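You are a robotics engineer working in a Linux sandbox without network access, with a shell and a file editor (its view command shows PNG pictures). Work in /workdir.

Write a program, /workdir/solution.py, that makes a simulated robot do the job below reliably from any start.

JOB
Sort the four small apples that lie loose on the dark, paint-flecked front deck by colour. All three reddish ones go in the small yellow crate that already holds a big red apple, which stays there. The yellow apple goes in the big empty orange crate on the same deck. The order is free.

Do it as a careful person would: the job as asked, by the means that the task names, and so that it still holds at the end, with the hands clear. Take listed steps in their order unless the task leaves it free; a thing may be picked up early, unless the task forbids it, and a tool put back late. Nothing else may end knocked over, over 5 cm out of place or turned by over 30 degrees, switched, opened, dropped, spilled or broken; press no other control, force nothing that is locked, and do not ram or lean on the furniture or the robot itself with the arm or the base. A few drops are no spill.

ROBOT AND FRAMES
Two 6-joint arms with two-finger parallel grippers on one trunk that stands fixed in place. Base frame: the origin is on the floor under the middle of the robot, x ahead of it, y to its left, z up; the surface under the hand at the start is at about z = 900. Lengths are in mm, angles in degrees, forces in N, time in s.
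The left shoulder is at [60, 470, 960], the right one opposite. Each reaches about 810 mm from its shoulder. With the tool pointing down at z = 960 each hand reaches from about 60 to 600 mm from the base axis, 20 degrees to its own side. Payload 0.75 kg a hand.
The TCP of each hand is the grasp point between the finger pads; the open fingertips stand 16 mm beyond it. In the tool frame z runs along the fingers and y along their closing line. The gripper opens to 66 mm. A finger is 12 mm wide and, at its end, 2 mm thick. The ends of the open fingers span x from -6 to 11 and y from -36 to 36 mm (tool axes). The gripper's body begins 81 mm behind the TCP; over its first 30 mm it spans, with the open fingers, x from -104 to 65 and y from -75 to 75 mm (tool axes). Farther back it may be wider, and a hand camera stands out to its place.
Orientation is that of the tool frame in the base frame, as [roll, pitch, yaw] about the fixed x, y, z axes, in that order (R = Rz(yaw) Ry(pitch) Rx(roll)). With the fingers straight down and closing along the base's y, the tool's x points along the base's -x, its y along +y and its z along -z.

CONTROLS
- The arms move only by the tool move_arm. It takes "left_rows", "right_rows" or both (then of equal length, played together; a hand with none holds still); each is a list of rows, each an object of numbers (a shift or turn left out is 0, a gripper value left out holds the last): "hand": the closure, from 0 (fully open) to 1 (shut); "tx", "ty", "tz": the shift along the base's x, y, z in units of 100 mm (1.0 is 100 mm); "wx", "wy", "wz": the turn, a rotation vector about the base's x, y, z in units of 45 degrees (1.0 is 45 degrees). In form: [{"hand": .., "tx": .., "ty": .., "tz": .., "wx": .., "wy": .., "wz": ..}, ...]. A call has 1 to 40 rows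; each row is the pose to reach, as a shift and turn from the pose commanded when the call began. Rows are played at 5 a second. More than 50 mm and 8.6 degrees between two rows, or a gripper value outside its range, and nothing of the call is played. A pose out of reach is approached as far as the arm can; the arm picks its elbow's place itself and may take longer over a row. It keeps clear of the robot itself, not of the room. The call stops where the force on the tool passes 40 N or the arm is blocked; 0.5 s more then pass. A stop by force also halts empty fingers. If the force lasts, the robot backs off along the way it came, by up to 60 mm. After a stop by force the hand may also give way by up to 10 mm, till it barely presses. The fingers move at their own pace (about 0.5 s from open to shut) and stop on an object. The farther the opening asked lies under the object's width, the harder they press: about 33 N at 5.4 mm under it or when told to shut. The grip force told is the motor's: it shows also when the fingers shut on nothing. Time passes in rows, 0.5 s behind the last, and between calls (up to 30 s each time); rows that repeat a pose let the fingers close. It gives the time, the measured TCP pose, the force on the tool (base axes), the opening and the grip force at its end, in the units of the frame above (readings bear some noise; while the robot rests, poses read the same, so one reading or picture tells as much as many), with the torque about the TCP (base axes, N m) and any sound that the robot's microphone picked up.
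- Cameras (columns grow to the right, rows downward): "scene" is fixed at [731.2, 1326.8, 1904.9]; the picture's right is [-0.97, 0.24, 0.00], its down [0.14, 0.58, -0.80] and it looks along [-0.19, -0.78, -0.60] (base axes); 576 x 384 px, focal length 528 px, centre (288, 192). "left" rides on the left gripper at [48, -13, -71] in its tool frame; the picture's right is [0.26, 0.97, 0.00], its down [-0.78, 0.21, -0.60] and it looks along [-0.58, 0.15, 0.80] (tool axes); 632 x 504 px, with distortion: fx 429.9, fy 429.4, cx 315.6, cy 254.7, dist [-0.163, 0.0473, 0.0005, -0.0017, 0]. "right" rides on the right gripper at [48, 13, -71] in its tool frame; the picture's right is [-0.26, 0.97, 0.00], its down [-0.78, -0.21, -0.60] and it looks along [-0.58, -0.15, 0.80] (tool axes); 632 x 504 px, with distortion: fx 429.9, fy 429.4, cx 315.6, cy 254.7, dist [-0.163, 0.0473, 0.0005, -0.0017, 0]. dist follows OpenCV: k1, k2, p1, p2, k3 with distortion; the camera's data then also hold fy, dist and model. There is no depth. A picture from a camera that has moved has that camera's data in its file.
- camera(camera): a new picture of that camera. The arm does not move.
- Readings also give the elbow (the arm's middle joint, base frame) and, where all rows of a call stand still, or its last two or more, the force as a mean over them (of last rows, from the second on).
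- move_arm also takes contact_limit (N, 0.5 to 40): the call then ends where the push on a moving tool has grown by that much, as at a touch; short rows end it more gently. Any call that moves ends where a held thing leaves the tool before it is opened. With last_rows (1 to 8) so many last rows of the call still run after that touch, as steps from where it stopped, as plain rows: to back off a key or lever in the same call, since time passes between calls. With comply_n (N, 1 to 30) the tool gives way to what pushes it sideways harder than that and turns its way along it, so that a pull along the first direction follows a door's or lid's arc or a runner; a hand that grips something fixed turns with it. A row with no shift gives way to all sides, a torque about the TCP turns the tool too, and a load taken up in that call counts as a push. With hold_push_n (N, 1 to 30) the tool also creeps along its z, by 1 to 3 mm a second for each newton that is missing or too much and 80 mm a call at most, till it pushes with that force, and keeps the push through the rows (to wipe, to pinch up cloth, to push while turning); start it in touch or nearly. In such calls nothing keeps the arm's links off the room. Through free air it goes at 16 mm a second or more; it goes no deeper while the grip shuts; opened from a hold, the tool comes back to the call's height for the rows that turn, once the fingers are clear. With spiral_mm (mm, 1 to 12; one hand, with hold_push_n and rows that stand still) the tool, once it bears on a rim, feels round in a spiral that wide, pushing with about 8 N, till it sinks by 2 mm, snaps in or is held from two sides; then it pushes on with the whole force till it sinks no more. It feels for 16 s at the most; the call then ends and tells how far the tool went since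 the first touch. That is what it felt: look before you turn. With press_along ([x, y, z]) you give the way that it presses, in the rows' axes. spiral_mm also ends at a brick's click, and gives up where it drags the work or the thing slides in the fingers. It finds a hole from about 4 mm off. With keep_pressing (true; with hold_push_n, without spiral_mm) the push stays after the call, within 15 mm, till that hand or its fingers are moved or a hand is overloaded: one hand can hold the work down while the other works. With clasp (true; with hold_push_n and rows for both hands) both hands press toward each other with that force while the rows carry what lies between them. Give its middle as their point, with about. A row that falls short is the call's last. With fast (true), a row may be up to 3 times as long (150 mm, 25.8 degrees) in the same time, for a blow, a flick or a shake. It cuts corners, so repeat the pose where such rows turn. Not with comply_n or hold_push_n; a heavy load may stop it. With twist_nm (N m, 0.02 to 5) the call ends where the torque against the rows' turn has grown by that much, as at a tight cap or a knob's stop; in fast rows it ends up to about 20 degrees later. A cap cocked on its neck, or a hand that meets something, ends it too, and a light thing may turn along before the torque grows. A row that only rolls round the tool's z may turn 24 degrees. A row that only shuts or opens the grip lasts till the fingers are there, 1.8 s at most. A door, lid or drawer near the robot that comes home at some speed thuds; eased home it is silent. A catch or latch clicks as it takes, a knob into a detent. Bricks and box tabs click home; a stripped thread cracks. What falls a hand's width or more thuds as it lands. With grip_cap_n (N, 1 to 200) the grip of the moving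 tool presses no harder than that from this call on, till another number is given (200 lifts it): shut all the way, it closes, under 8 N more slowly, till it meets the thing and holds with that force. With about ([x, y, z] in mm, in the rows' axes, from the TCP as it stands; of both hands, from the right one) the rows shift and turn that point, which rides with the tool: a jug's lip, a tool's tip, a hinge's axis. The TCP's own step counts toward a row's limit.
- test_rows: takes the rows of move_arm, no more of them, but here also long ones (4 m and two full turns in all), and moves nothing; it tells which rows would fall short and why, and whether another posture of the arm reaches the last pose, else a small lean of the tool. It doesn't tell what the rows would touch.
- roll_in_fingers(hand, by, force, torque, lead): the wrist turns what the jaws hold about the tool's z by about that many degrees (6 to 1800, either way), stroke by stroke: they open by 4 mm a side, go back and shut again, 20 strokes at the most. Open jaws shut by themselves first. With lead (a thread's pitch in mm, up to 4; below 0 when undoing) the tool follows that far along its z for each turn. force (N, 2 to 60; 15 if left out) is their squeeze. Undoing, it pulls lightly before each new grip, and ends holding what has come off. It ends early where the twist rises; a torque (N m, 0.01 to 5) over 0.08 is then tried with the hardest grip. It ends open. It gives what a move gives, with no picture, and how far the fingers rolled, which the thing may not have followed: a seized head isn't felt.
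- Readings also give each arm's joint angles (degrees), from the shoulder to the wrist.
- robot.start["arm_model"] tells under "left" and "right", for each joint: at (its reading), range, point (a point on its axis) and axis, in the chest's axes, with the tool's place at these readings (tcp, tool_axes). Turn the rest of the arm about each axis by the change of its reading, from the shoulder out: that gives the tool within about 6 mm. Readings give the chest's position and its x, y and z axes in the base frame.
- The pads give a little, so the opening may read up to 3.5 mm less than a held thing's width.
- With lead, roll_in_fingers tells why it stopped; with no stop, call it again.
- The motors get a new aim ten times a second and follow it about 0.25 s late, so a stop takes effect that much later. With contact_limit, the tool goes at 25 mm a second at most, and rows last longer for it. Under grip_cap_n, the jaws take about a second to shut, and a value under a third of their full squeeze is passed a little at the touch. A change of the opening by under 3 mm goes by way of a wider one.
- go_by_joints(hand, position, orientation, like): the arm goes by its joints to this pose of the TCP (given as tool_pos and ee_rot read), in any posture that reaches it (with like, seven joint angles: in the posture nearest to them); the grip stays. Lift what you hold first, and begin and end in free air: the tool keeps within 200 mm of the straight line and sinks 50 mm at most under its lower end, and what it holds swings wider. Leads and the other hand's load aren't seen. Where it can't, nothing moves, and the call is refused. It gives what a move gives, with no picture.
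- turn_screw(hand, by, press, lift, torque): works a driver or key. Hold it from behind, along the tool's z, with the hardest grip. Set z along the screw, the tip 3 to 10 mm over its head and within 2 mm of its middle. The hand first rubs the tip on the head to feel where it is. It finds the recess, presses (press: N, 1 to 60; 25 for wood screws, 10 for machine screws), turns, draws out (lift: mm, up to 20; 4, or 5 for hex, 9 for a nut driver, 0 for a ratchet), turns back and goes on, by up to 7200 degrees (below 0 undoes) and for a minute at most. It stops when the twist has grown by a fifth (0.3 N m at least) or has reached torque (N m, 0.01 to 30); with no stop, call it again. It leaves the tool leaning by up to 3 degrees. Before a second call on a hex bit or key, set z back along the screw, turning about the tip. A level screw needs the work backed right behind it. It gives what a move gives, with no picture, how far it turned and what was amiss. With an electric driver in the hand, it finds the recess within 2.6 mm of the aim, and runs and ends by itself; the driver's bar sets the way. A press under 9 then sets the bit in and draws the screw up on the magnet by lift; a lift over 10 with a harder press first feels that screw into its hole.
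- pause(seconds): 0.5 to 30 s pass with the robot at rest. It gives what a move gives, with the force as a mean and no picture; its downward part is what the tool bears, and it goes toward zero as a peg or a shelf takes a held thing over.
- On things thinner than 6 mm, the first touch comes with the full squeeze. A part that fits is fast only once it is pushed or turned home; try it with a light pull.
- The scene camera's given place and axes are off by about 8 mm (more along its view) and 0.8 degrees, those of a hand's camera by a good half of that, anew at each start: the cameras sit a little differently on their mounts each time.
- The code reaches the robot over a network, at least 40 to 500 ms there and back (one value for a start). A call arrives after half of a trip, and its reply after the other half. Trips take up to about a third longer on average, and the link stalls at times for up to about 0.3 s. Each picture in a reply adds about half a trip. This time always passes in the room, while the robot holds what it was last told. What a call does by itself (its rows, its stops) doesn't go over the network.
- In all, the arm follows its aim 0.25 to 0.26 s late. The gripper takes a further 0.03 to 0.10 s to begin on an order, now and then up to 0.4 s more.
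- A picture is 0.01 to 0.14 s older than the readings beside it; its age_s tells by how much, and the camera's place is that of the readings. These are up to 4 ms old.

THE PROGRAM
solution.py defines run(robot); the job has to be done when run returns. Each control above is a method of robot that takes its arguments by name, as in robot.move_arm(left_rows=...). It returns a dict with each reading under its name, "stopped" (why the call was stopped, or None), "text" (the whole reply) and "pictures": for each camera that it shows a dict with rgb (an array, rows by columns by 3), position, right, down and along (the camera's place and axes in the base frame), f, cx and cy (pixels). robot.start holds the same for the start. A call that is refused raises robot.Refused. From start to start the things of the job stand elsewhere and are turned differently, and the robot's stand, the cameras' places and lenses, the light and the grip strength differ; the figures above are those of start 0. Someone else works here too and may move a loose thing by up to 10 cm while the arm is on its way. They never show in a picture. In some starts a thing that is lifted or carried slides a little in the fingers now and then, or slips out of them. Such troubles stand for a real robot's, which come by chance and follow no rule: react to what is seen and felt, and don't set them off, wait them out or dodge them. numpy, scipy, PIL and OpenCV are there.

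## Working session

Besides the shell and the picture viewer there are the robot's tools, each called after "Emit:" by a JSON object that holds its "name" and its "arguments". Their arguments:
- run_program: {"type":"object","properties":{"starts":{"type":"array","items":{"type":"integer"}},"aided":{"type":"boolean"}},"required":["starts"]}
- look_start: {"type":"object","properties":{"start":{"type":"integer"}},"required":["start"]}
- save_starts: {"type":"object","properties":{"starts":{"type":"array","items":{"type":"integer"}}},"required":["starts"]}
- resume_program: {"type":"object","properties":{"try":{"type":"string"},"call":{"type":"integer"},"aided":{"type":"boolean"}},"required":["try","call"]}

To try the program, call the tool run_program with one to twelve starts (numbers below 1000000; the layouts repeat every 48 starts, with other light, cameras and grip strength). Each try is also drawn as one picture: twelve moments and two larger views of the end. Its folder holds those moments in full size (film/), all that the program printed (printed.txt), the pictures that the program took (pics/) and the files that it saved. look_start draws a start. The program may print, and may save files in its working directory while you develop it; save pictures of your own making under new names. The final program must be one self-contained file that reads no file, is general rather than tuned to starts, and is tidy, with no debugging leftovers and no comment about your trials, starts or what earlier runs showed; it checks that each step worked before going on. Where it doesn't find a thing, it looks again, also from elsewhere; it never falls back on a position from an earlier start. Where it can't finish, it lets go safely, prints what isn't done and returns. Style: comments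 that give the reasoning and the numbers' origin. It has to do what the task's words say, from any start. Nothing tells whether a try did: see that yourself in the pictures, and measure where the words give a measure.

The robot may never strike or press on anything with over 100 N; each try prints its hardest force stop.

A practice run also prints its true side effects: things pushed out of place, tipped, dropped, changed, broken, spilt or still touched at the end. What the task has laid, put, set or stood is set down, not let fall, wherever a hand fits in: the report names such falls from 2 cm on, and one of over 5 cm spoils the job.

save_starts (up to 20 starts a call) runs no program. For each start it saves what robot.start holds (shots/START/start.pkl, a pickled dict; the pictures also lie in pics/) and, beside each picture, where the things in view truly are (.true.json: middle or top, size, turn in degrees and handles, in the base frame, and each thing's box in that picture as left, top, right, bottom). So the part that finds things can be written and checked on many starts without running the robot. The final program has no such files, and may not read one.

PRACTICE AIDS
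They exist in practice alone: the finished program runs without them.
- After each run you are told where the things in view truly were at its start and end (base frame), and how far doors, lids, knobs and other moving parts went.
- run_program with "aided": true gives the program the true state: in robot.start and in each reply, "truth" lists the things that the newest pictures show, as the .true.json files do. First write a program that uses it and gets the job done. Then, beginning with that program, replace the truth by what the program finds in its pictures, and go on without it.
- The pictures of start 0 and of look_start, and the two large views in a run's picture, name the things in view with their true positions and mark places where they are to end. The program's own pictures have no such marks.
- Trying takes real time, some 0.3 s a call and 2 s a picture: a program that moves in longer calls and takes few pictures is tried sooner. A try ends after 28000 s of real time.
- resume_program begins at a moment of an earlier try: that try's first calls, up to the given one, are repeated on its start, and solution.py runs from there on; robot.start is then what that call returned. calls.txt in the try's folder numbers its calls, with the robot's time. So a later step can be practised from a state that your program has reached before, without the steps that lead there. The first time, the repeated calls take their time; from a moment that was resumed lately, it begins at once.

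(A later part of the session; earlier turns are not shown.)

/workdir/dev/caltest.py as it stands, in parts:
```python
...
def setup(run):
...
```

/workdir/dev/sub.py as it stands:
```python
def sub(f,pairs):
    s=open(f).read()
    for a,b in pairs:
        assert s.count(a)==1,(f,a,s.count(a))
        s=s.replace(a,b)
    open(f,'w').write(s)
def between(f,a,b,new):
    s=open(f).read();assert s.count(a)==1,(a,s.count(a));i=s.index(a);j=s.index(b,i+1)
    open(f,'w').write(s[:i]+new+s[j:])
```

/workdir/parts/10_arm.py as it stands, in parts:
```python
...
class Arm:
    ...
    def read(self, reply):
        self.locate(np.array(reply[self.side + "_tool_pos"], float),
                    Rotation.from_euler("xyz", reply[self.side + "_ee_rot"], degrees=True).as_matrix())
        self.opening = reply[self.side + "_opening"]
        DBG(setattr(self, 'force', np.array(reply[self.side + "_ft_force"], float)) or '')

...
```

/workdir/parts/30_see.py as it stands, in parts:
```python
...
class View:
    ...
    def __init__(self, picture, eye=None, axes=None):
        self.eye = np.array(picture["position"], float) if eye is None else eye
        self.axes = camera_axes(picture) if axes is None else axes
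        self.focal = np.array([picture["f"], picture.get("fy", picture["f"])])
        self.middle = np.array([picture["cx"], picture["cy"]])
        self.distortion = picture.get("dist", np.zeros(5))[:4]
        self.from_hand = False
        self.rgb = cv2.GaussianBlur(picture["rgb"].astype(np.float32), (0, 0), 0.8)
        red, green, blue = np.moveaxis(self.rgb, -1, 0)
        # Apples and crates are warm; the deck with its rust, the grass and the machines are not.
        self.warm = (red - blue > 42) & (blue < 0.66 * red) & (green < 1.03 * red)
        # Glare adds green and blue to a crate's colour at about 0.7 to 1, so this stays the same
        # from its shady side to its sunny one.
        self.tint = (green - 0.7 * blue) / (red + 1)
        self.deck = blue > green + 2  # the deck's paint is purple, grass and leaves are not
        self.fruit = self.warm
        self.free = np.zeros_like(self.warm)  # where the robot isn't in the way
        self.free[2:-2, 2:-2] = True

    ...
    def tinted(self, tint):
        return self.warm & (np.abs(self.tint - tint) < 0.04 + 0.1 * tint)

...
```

View /workdir/g.png

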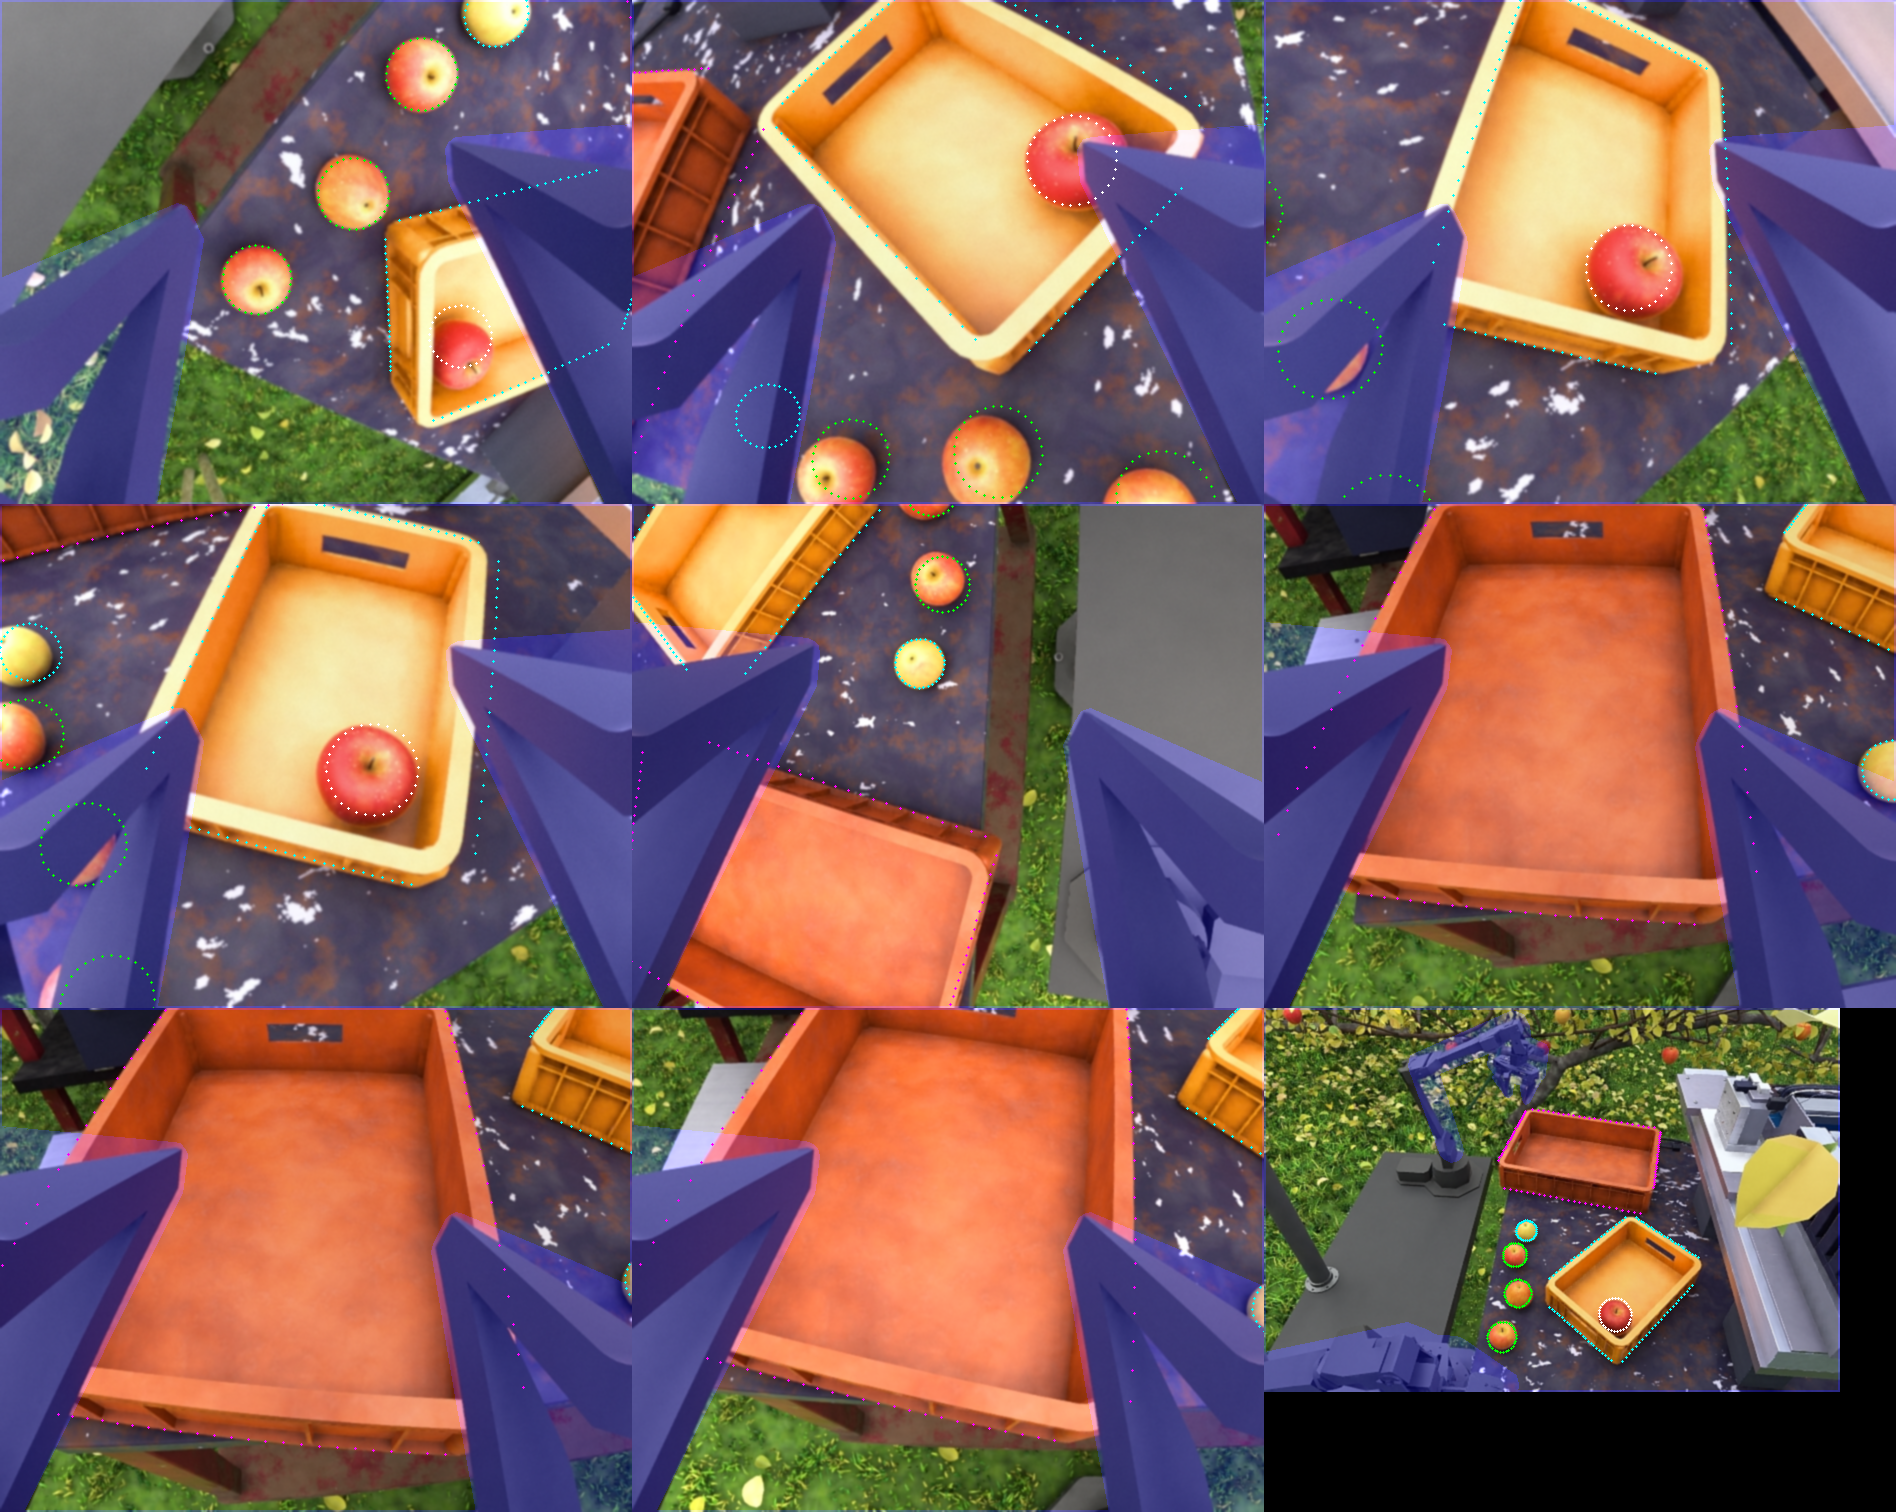

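```bash
cd /workdir && cat > /tmp/a.py <<'EOF'
exec(open('/workdir/dev/caltest.py').read().split("if __name__")[0])
job,looks,T=setup('011_start19')
L=[v for a in looks for v,q in looks[a]]
for i,pts in((1,[(780-632,130),(900-632,280),(1050-632,290),(1130-632,85)]),(3,[(180,670),(300,840),(470,780),(400,700)]),(4,[(850-632,900-504),(880-632,825-504),(965-632,930-504)])):
    for x,y in pts:print(i,L[i].rgb[y,x],L[i].warm[y,x],L[i].tint[y,x].round(2))
ims=[]
for v in L:
    im=v.rgb[...,::-1].copy()*.5;im[v.warm]=(0,0,255);im[v.tinted(.48)]=(0,255,255);im[v.tinted(.275)]=(0,140,255);ims.append(im.astype('u1'))
cv2.imwrite('g.png',cv2.resize(np.vstack([np.hstack(ims[:4]),np.hstack(ims[4:])]),None,fx=.7,fy=.7))
EOF
python /tmp/a.py
```

```text
1 [218.  141.2  63.4] True 0.44
1 [246.2 243.7 191. ] False 0.44
1 [246.6 242.  189.4] False 0.44
1 [251.1 237.2 168.6] False 0.47Traceback (most recent call last):
  File "/tmp/a.py", line 5, in <module>
    for x,y in pts:print(i,L[i].rgb[y,x],L[i].warm[y,x],L[i].tint[y,x].round(2))
                           ~~~~~~~~^^^^^
IndexError: index 670 is out of bounds for axis 0 with size 504
```

View /workdir/g.png

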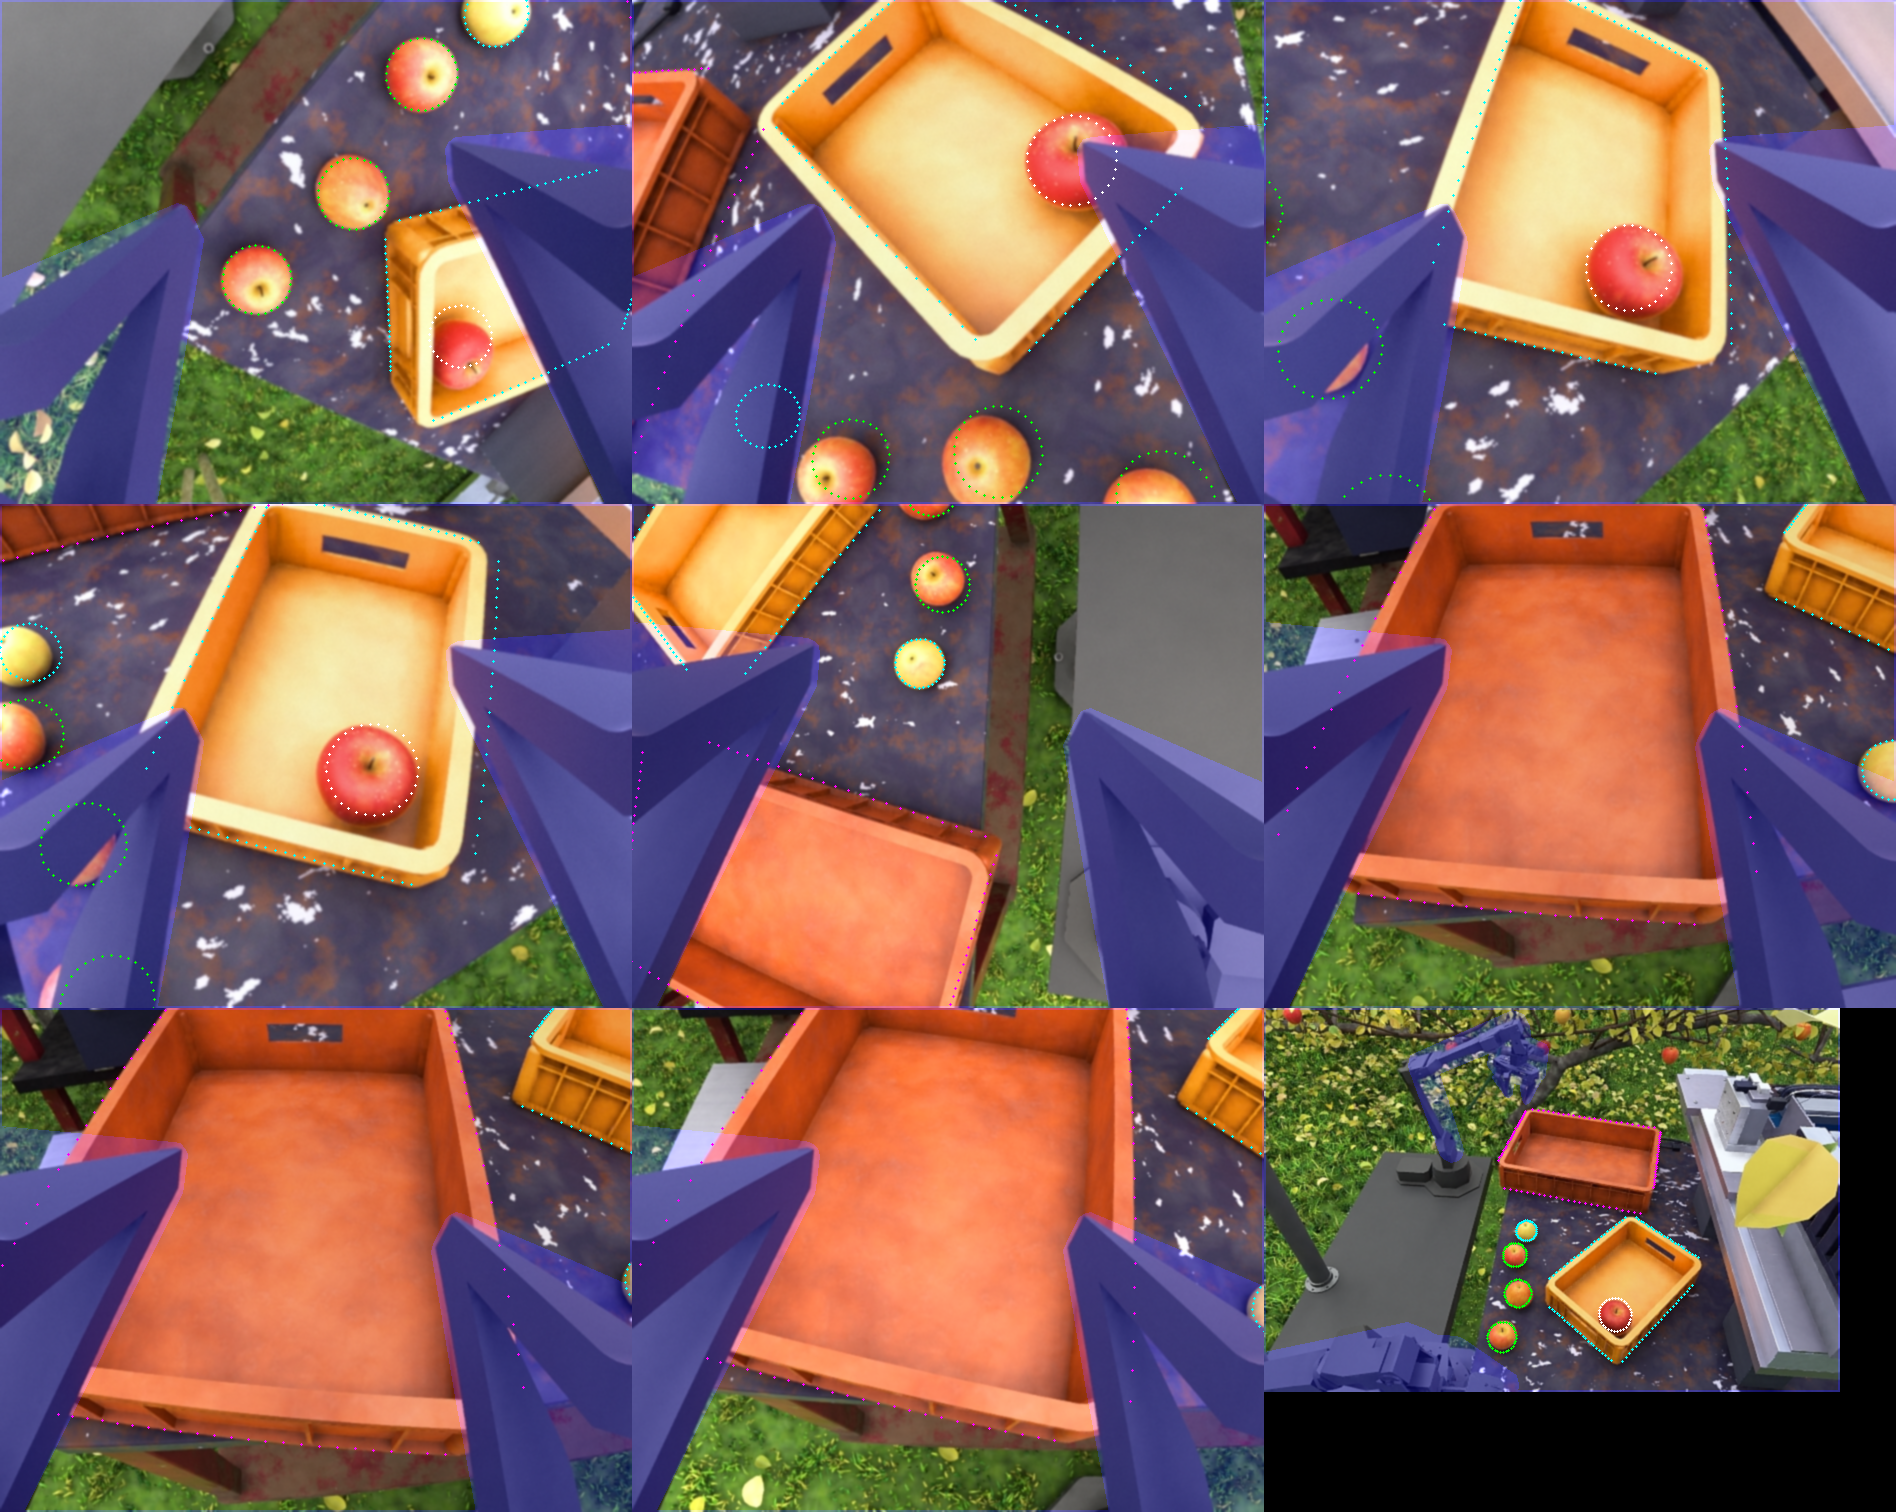

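```bash
cd /workdir && cat > /tmp/a.py <<'EOF'
exec(open('/workdir/dev/load.py').read())
R=[]
for f in sorted(glob.glob('runs/0*/pics/*left*.png')+glob.glob('runs/0*/pics/*right*.png')+glob.glob('shots/*/pics/*.png')):
    im=cv2.GaussianBlur(cv2.imread(f).astype('f4'),(0,0),.8);b,g,r=np.moveaxis(im,-1,0)
    warm=(r-b>42)&(b<.66*r)&(g<1.03*r)
    pale=(r>225)&(r-b>20)&~warm
    R.append((pale.sum(),f))
R.sort(reverse=True);seen=Counter();ims=[]
for n,f in R:
    k=f.split('/')[1].split('start')[-1]+f[-8:]
    seen[k]+=1
    if seen[k]>1:continue
    im=cv2.GaussianBlur(cv2.imread(f).astype('f4'),(0,0),.8);b,g,r=np.moveaxis(im,-1,0)
    warm=(r-b>42)&(b<.66*r)&(g<1.03*r);pale=(r>225)&(r-b>20)&~warm
    print(n,f,np.percentile((r-b)[pale],[5,25,50,95]),np.percentile(r[pale],[5,50]))
    o=im.copy();o[pale]=(255,0,0);o[pale&(r-b>32)]=(0,200,0)
    ims.append(cv2.resize(np.hstack([im,o]).astype('u1'),None,fx=.45,fy=.45,interpolation=cv2.INTER_AREA))
    if len(ims)==15:break
cv2.imwrite('g.png',np.vstack([np.hstack(ims[i:i+3]) for i in range(0,15,3)]))
EOF
python /tmp/a.py
```

```text
34413 runs/009_start19/pics/015_right.png [47.2 68.1 74.1 84.1] [253.6 254.7]
12478 runs/009_start13/pics/272_left.png [56.1 63.9 70.  84.8] [254.2 254.8]
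10664 runs/010_start13/pics/184_right.png [65.2 68.3 71.7 78.9] [253.4 254.6]
10547 runs/009_start9/pics/419_left.png [58.1 62.9 69.5 85.4] [253.9 254.8]
7650 runs/011_start10/pics/182_right.png [66.4 72.4 78.5 85.6] [251.7 254.6]
7383 runs/009_start19/pics/187_left.png [62.5 66.7 71.8 80.3] [235.3 236.7]
6965 runs/009_start9/pics/008_right.png [46.7 55.5 66.1 85.3] [252.5 254.5]
5708 shots/8/pics/000_right.png [63.2 70.7 74.8 84.9] [251.6 254.7]
5336 runs/008_start2/pics/021_left.png [63.7 69.2 73.4 85.6] [254.4 254.9]
5055 runs/005_start2/pics/162_right.png [57.7 68.2 73.7 85. ] [252.3 254.3]
4821 shots/15/pics/000_right.png [58.4 63.6 68.9 84.6] [243.2 254.5]
3877 shots/10/pics/000_left.png [38.4 52.2 59.  84.2] [241.1 254.3]
3629 runs/010_start4/pics/149_right.png [75.6 82.4 84.4 86.4] [249.4 254.8]
3091 runs/009_start4/pics/314_left.png [64.2 70.7 73.7 80.6] [235.5 239.2]
2679 shots/17/pics/000_right.png [58.5 67.4 72.3 85.3] [229.7 250.5]
```

View /workdir/g.png

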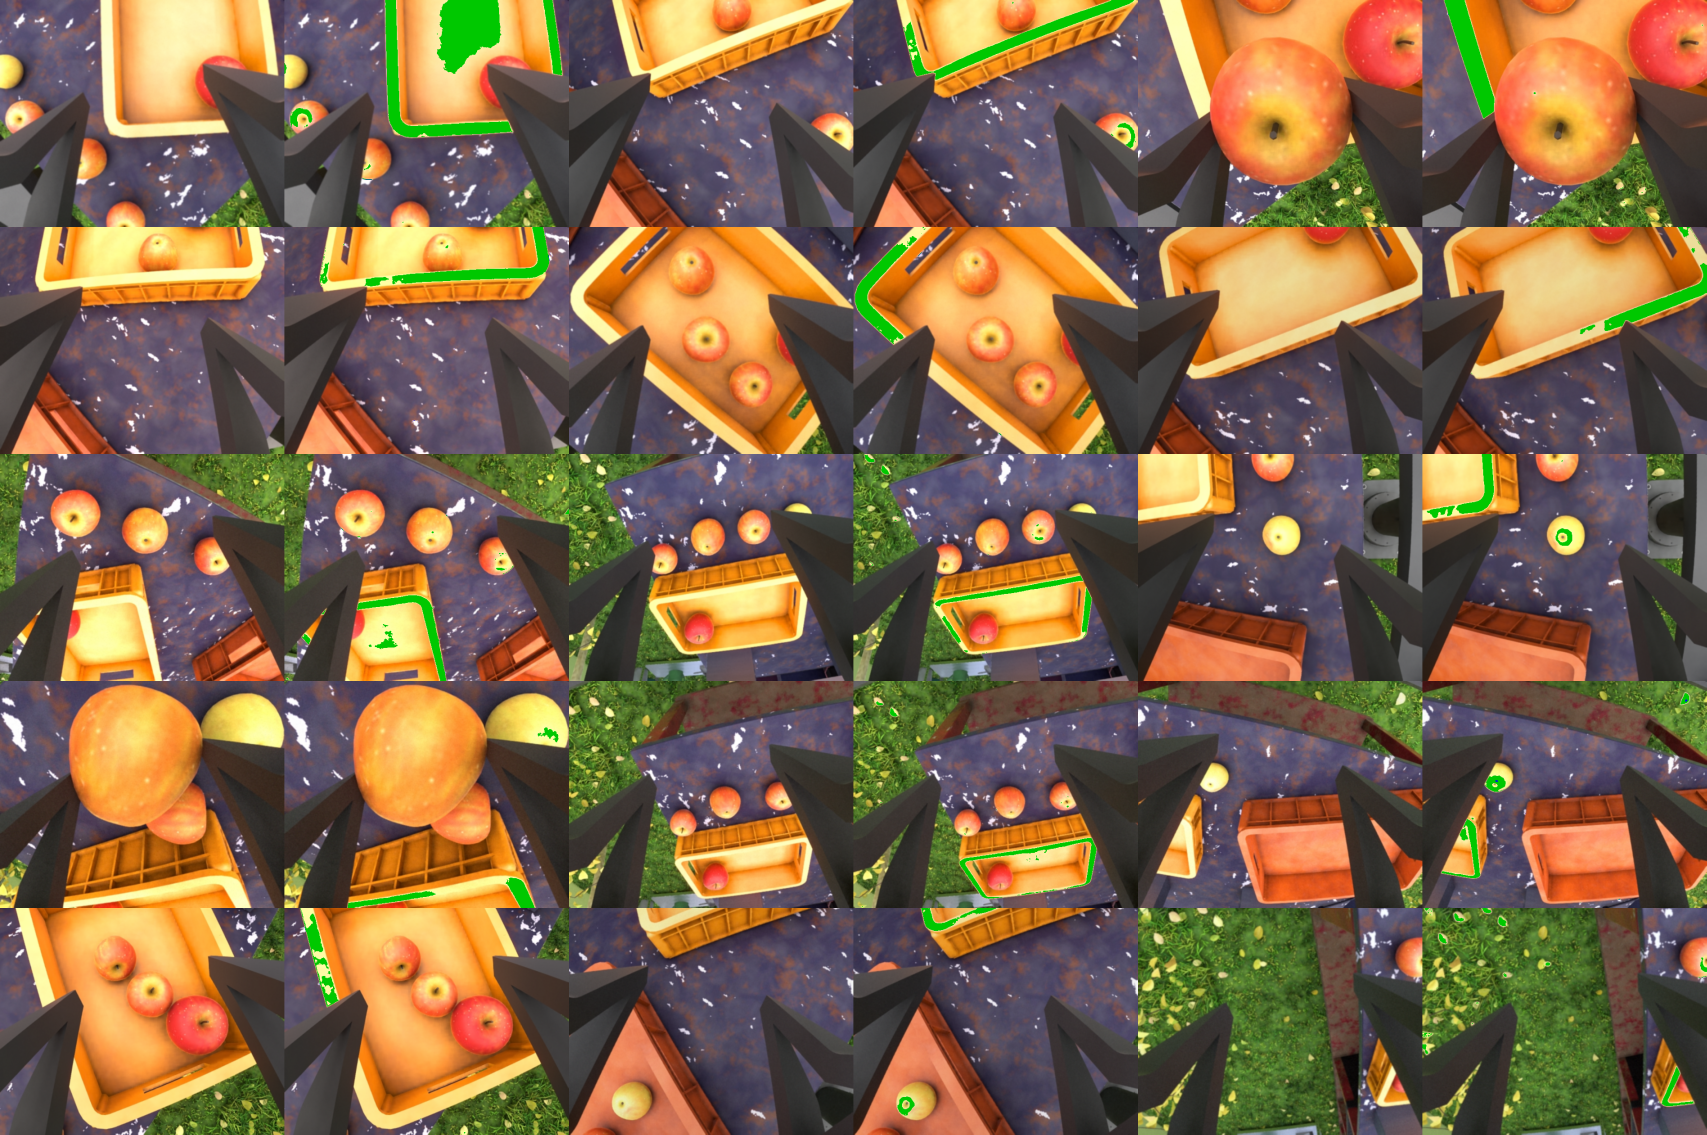

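```bash
cd /workdir && python - <<'EOF'
import sys;sys.path.insert(0,'dev')
from sub import *
sub('parts/30_see.py',[("""        # Apples and crates are warm; the deck with its rust, the grass and the machines are not.
        self.warm = (red - blue > 42) & (blue < 0.66 * red) & (green < 1.03 * red)
""","""        # Apples and crates are warm, if pale where overexposed; the deck with its rust and flecks is not.
        self.warm = (red - blue > 42) & ((blue < 0.66 * red) | (red > 220)) & (green < 1.03 * red)
""")])
EOF
python dev/caltest.py 011_start19 011_start12; python dev/truecal.py 011_start12 | cut -c1-200 | grep -A12 "12 left"
```

```text
011_start19
right [array([ 66.,   8.,  53.,   1., 101.,  98.]), array([  55.,    8.,   73.,  -40.,   56., -130.]), array([ 42.,  -3.,  92.,   2.,  30., 134.]), array([ 21.,  11.,  71.,  41.,  56., 110.])] [  0.    0.    0.    1.1  -1.9   1.5 -24.5 -13.7   0.    0.    0.    0. ]
left [array([ -57.,  -17.,   58.,   -2.,  101., -135.]), array([  51.,  -68.,  127.,  -50.,   73., -116.]), array([  29.,  -73.,  140.,  -38.,   51., -125.]), array([-32., -65., 130.,  37.,  59., 157.])] [  0.    0.    0.   -1.2   1.8   0.4 -18.8 -11.4   0.    0.    0.    0. ]
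   align 0y:47/48 0o:47/48 1y:22/22 2y:36/36 2o:10/10 3y:34/35 4y:37/37 4o:8/8 5y:7/11 5o:4/15 6y:12/12 6o:25/25 7y:8/11 7o:23/25 8y:9/9 8o:20/22
14.218065977096558 [-0.4 -0.3 -0.   1.4 -0.5  0.9 -2.1  0.6 -1.2  0.   0.1  0. ] [ 0.1  0.2 -0.6 -1.5  2.3  1.3  3.4  1.9 -3.1 -0.2  0.2  0. ]
011_start12
right [array([ 28.,   5.,  54.,   1.,  99., 136.]), array([  35.,   -3.,   86.,  -41.,   57., -129.]), array([ 18., -15., 103.,  -0.,  32., 157.]), array([-1., -5., 89., 41., 57., 87.])] [  0.    0.    0.   -0.4   0.8  -1.5   5.5 -11.2   0.    0.    0.    0. ]
left [array([ -20.,  -22.,   57.,    0.,  100., -160.]), array([  17.,  -67.,  130.,  -35.,   60., -139.]), array([ -51.,  -52.,  127.,    0.,   35., -148.]), array([-51., -61., 123.,  35.,  66., 159.])] [  0.    0.    0.    5.5  -1.9  -1.  -16.3 -35.1   0.    0.    0.    0. ]
   align 0y:48/48 0o:32/47 1y:8/9 2y:37/37 3y:33/33 4y:32/33 5o:14/31 6y:13/13 6o:13/23 7y:28/28 7o:11/12 8y:15/15 8o:29/36
16.435431241989136 [-0.2 -0.  -0.3 -0.8  1.1 -2.5  2.6 -1.3 -0.1 -0.4 -0.1 -0.1] [-2.1  0.2 -0.7  7.2 -2.  -3.3 -7.3  0.6  1.4 -1.4 -0.1 -0.1]
011_start12 left 
 online [-2.1  0.2 -0.7  7.2 -2.  -3.3 -7.1  0.4  2.1 -1.5 -0.1 -0.1] 
 true   [-3.3  0.9 -1.6  6.9 -1.2 -3.2 -2.1  4.9 -0.7 -0.6 -0.1 -0.1] mount [-9.   5.   9.2] [-0.2  0.6  0.1]
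   23 [ -20  -22   57    0  100 -160] edges 33 1.9 [(58, '9.4')]  tcp err [ 4.8 -2.4 -3. ]
   26 [  17  -67  130  -35   60 -139] edges 36 2.5 []  tcp err [ 5.2 -0.7  0.2]
   29 [ -51  -52  127    0   35 -148] edges 40 2.3 [(58, '3.3')]  tcp err [ 1.6 -1.1 -1.1]
   35 [-51 -61 123  35  66 159] edges 43 1.8 [(58, '4.1')]  tcp err [ 4.4 -0.3 -0.8]
   41 [ -39   30   53  -17   77 -133] edges 6 0.9 [(58, '2.2')]  tcp err [-3.4 -5.3 -5. ]
   45 [-44  33  48  -5  86  -5] edges 20 2.8 [(58, '2.5')]  tcp err [-3.4 -4.9 -5.1]
   47 [-44  37  51  -5  81  -5] edges 16 1.7 [(58, '1.6')]  tcp err [-3.7 -5.  -5.2]
   49 [-43  40  50  -5  79  -4] edges 16 1.5 [(58, '0.8')]  tcp err [-3.7 -5.1 -5.3]
   53 [-43  43  52  -5  74  -4] edges 1 0.0 [] in hand [ 4.1  2.5 -8.2] tcp err [-3.9 -5.2 -5.5]
   58 [ -4 -18 114  -8  57   7] edges 1 0.0 [] in hand [12.3 -5.1 -9.8] tcp err [ 6.4 -4.1 -2.3]
```

View /workdir/g.png

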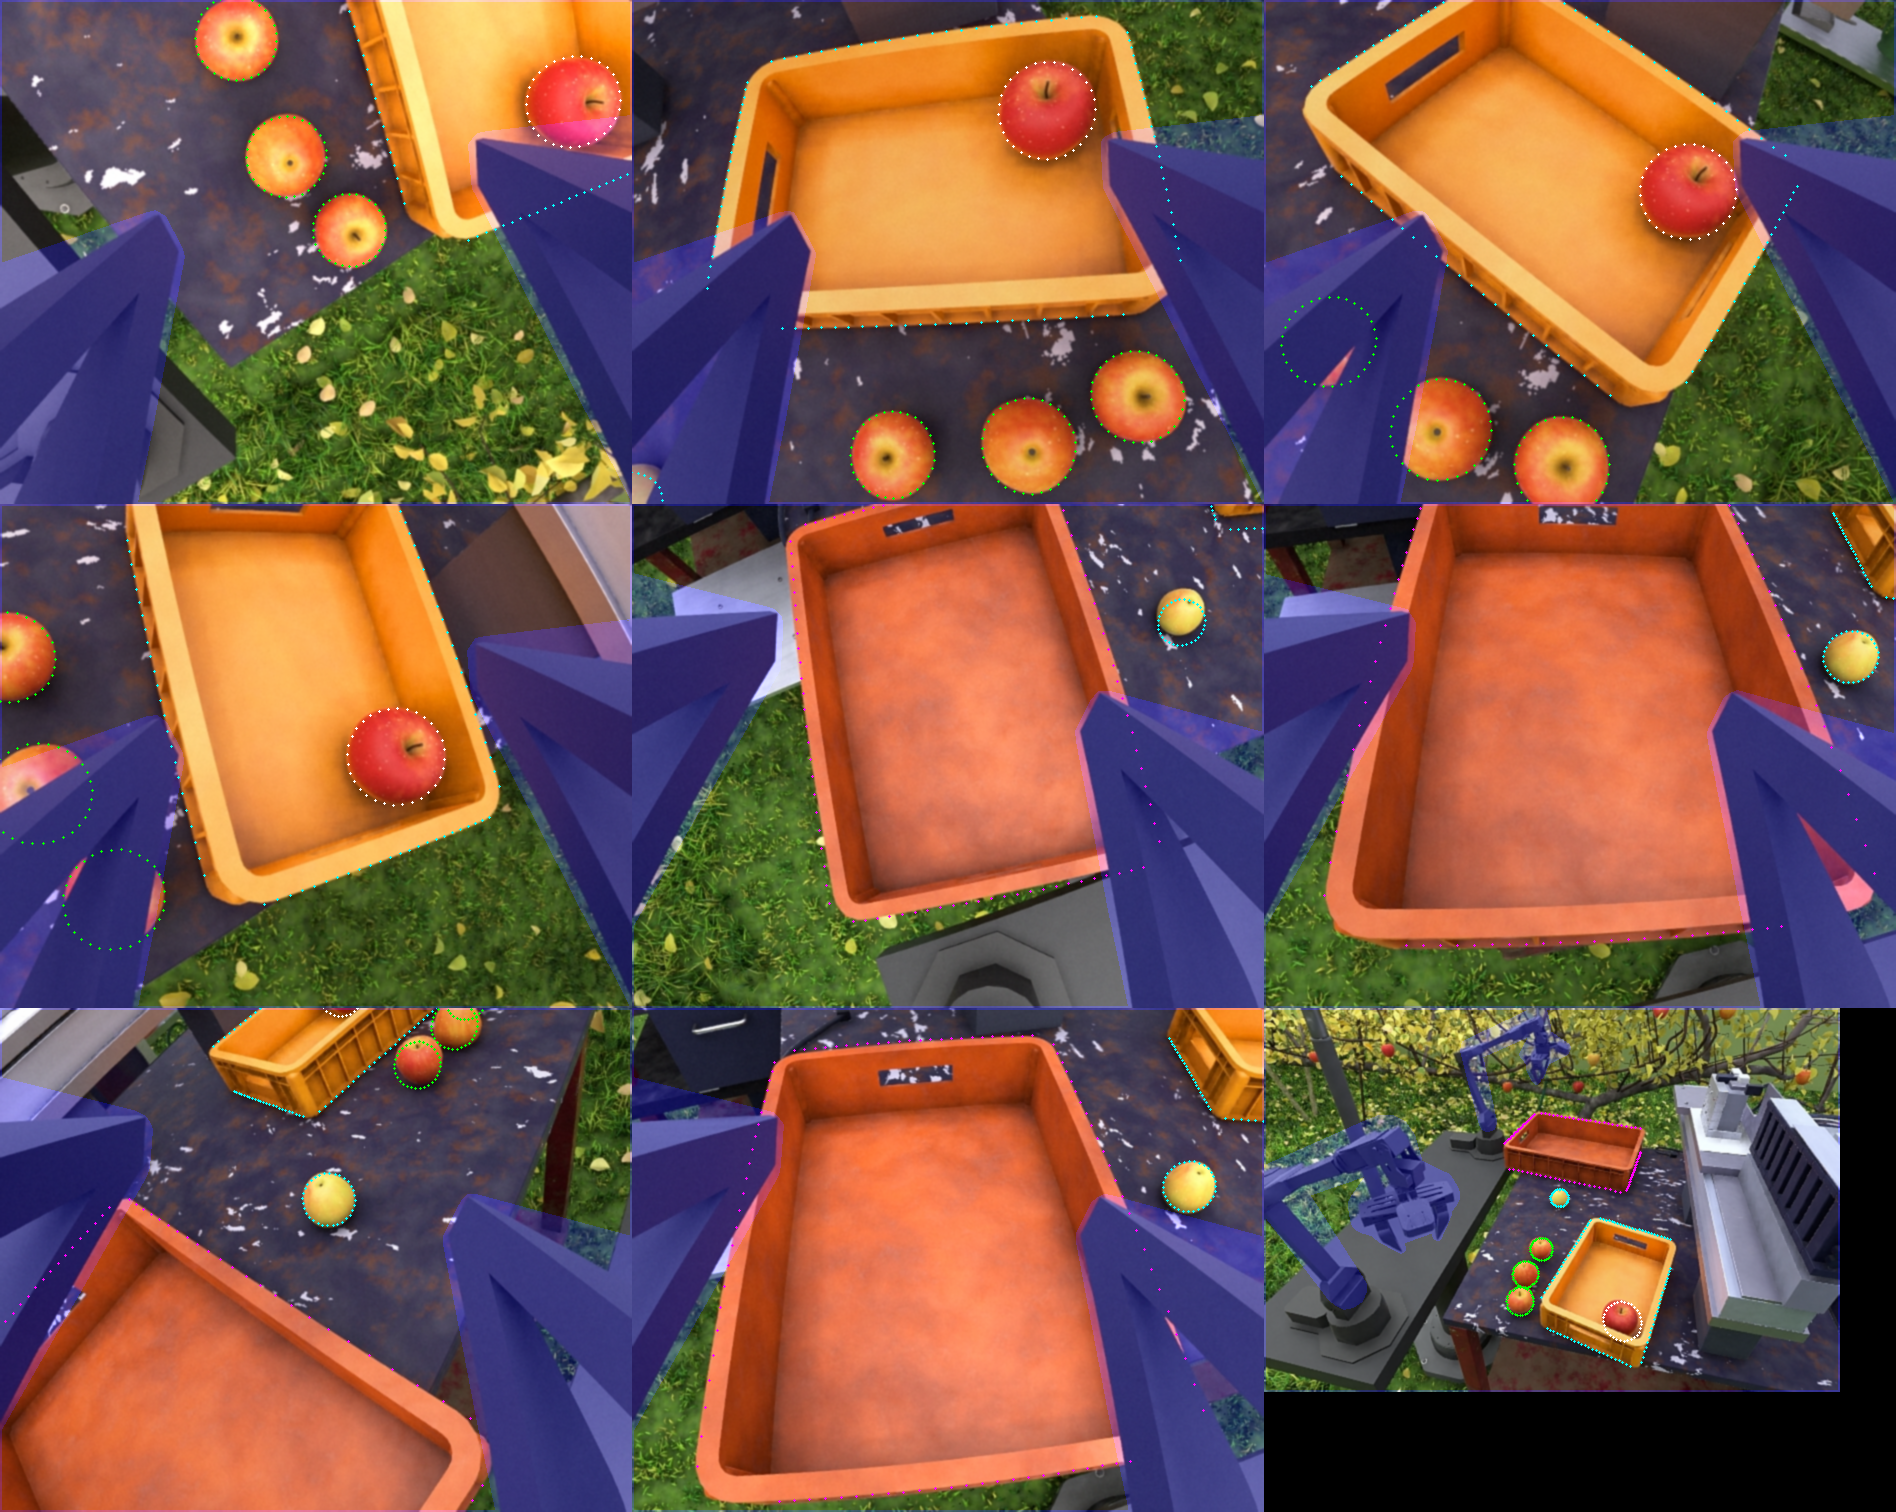

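```bash
cd /workdir && (python dev/caltest.py 011_start{0,3,5,7,8,10} > /tmp/o1 & python dev/caltest.py 011_start{14,16,17,18} 010_start{4,13} > /tmp/o2; wait; cat /tmp/o1 /tmp/o2 | sed 's/array//g; s/\.,/,/g' | grep -v '^right' | cut -c1-190)
```

```text
011_start0
left [([ -18,   -8,   48,   -0,   99, -134.]), ([  27,  -61,  122,  -37,   60, -140.]), ([ -48,  -41,  119,    2,   33, -150.]), ([-42, -55, 120,  40,  62, 156.])] [ 0.   0.   0.  -1.3  0.6 
   align 0y:48/48 0o:47/48 1y:35/35 2y:30/30 3y:34/34 3o:7/8 4y:25/27 5o:30/31 6y:24/24 6o:37/38 7y:30/30 7o:9/9 8y:17/17 8o:31/31
22.177770376205444 [-0.1 -0.1  0.1 -0.3  0.8  0.7  0.9 -1.1  2.7 -0.1 -0.3  0. ] [ 0.5 -0.   0.  -1.6  0.1 -1.   0.8  1.8  3.3  0.1 -0.6 -0. ]
011_start3
left [([ -58,   -3,   47,   -2,   99, -112.]), ([  15,  -49,  114,  -38,   58, -128.]), ([ -13,  -52,  126,   -0,   35, -167.]), ([-46, -56, 120,  43,  58, 146.])] [  0.    0.    0.   -0.   
   align 0y:38/48 0o:48/48 1y:14/15 2y:28/29 2o:8/9 3y:30/32 4y:29/30 5y:28/28 5o:34/35 6y:21/21 6o:40/41 7y:23/23 7o:42/43 8y:26/26 8o:43/44
18.078439950942993 [ 0.1  0.   0.1 -0.7 -0.8 -0.   0.2  0.   2.6  0.1 -0.1 -0. ] [-0.  -0.1  0.1  0.1 -1.1  2.9 -2.7  0.6  2.2 -0.6 -0.1  0.1]
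011_start5
left [([-30,  -5,  48,  -1, 101, -91.]), ([  14,  -41,  109,  -40,   58, -123.]), ([-54, -51, 128,   1,  33, 168.]), ([-40, -47, 115,  41,  58, 133.])] [ 0.   0.   0.  -1.8  0.5  0.2  5.2 -2
   align 0y:36/39 0o:36/38 1y:14/15 2y:34/35 2o:10/10 3y:34/35 3o:3/4 4y:35/35 5o:30/30 6y:13/13 6o:41/42 7y:20/22 7o:4/4 8y:15/16 8o:32/34
21.372974395751953 [-0.5 -0.3  0.4  2.2 -0.6 -3.6  0.2 -1.9  1.  -0.2 -0.1 -0.1] [ 0.6  0.1 -0.5 -1.5  0.8  1.1 -0.2  1.8  0.2 -0.1 -0.3  0. ]
011_start7
left [([ -68,   -4,   48,   -1,   99, -108.]), ([   9,  -43,  112,  -40,   59, -111.]), ([ -25,  -59,  132,    2,   34, -139.]), ([-44, -43, 112,  41,  59, 137.])] [  0.    0.    0.   -1.1  
   align 0y:37/48 0o:29/29 1y:15/15 2y:41/41 2o:9/9 3y:32/34 4y:27/28 5y:36/38 5o:33/33 6y:17/17 6o:39/39 7y:15/15 7o:35/37 8y:15/15 8o:32/32
23.73272395133972 [ 0.1 -0.   0.2 -1.2 -1.1 -0.7 -1.1  1.   2.1 -0.3 -0.2 -0. ] [ 0.1 -0.1 -0.2 -1.  -1.9  0.1 -2.1  1.1  1.8  0.1  0.2  0. ]
011_start8
left [([ -19,   -6,   46,   -1,  100, -118.]), ([ 21, -58, 123, -41,  60, -99.]), ([ -56,  -39,  117,   -2,   34, -147.]), ([-40, -58, 122,  40,  58, 159.])] [ 0.   0.   0.  -5.6 -1.8  1.5 2
   align 0y:44/48 0o:45/47 1y:15/16 2y:35/35 3y:35/36 4y:26/27 5o:33/36 6y:10/10 6o:19/30 7y:35/35 7o:1/7 8y:14/14 8o:25/39
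26.484773874282837 [ 0.3 -0.2 -0.2 -1.6 -0.9 -1.8 -1.3 -0.9 -0.5  0.1  0.1 -0. ] [ 1.3  0.5 -0.6 -5.1 -1.1  2.2 -1.   7.2  6.7  0.   0.1  0.1]
011_start10
left [([ -29,   -7,   49,    1,  100, -105.]), ([  17,  -45,  114,  -40,   58, -122.]), ([ -55,  -48,  125,    1,   33, -146.]), ([-41, -53, 119,  41,  58, 137.])] [  0.    0.    0.    0.3  
   align 0y:47/48 0o:48/48 1y:9/9 2y:37/39 2o:8/8 3y:29/30 3o:4/4 4y:28/28 5o:29/29 6y:12/14 6o:27/28 7y:31/31 7o:9/9 8y:12/13 8o:37/37
24.17888569831848 [-0.1 -0.2  0.3  0.1 -0.3  0.7 -0.7 -1.4  0.7 -0.3  0.5  0. ] [ 0.1 -0.1  0.   0.1  0.8  1.   2.4 -1.5  1.4 -0.1 -0.4  0. ]
011_start14
left [([ -17,  -15,   51,   -1,  100, -134.]), ([  30,  -64,  129,  -41,   59, -133.]), ([ -52,  -51,  126,   -0,   34, -146.]), ([-42, -58, 123,  41,  61, 155.])] [  0.    0.    0.    3.1  
   align 0y:45/48 0o:30/30 1y:10/10 2y:24/25 3y:29/31 4y:34/39 5o:31/34 6y:14/14 6o:36/37 7y:35/35 7o:10/10 8y:17/17 8o:36/37
20.52870464324951 [-1.3  0.  -0.3  3.7  1.6  1.2  3.7 -0.8  1.4 -0.5  0.2  0. ] [-1.1 -0.3 -0.5  3.4 -2.6 -1.7 -4.6 -0.4 -4.6 -0.4 -0.2 -0. ]
011_start16
left [([ -20,   -7,   49,   -1,  101, -106.]), ([  31,  -52,  117,  -41,   60, -135.]), ([ -60,  -42,  122,   -1,   32, -134.]), ([-40, -51, 116,  39,  60, 165.])] [ 0.   0.   0.   1.   1.2 
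   align 0y:40/48 0o:33/34 1y:23/23 2y:31/32 3y:34/35 4y:30/31 5o:24/26 6o:32/33 7y:28/31 7o:12/13 8o:34/34
15.742669582366943 [ 0.4 -0.1  0.1 -1.5 -1.  -1.9 -2.6 -1.   1.8  0.1  0.  -0. ] [-0.5  0.1  0.3  1.6  1.1  1.   3.2  0.2  4.  -0.  -0.1  0. ]
011_start17
left [([ -16,  -20,   54,   -1,  101, -155.]), ([  32,  -69,  132,  -45,   65, -126.]), ([ -54,  -63,  135,    3,   34, -167.]), ([-53, -70, 135,  44,  61, 154.])] [  0.    0.    0.    2.   
   align 0y:48/48 0o:46/48 1y:11/13 2y:39/40 2o:6/6 3y:27/28 4y:26/28 5y:6/10 5o:16/32 6y:15/15 6o:23/25 7y:35/35 7o:10/10 8y:16/16 8o:31/33
21.848357915878296 [-0.2 -0.   0.4  0.3  1.3 -0.4  3.5  1.   2.5  0.1  0.1 -0. ] [-1.1  0.2 -0.3  3.  -0.6 -1.6 -4.3 -0.2  5.9 -0.2  0.5 -0. ]
011_start18
left [([ -63,   -8,   49,   -1,  101, -126.]), ([  22,  -52,  117,  -42,   61, -134.]), ([ -14,  -61,  132,   -2,   36, -162.]), ([-49, -54, 119,  39,  58, 162.])] [  0.    0.    0.    4.6  
   align 0y:42/43 0o:36/47 1y:11/11 2y:30/30 2o:10/10 3y:28/29 3o:4/4 4y:32/33 5y:21/22 5o:30/32 6y:22/22 6o:29/29 7o:5/22 8y:21/22 8o:41/41
26.920554161071777 [-1.2 -0.  -0.   4.7  1.4  0.3  4.8 -3.8  2.6 -0.3 -0.2  0. ] [-1.7  0.7 -1.7  5.4 -1.4  1.  -8.1  1.2 -3.7 -0.7 -0.3  0. ]
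010_start4
left [([-12,  22,  47,  -1,  99,   7.]), ([  5,   2,  88, -41,  55, -98.]), ([ -57,   -2,   99,   -2,   30, -144.]), ([-29,   3,  88,  41,  55, 126.])] [  0.    0.    0.    0.1  -2.2   2.4 -
   align 0y:40/48 0o:34/35 1y:26/26 1o:7/7 2y:19/21 3y:19/20 4y:21/21 5o:8/8 6o:7/7 7y:6/6 7o:7/7
19.9519202709198 [-0.4  0.1 -0.2  1.   1.4  2.3  1.6 -0.5  1.1 -0.2 -0.6  0.1] [-1.1 -0.1  0.5  3.2 -2.1  0.5 -3.6  0.7 -0.5 -0.2 -0.4  0. ]
010_start13
left [([-49,  14,  60,  -0, 101,   3.]), ([  8,  -0,  91, -42,  55, -96.]), ([ -11,  -10,  103,   -1,   32, -144.]), ([-26,   0,  90,  41,  56, 129.])] [ 0.   0.   0.  -3.3 -3.1 -6.5  4.2 -1
   align 0y:41/42 0o:38/38 1y:38/38 1o:7/7 2y:34/35 2o:4/4 3y:21/22 4y:23/23 5y:41/44 5o:6/6 6y:8/8 6o:10/10 7y:7/7 7o:10/10 8y:4/4 8o:10/10
22.662447214126587 [ 0.4  0.1  0.3 -3.3  1.3  1.5  1.7  1.8  3.2 -0.2 -0.   0. ] [ 0.6 -0.2  0.2 -3.8 -2.7 -5.9 -4.   2.6  2.4  0.2 -0.1 -0.1]
```

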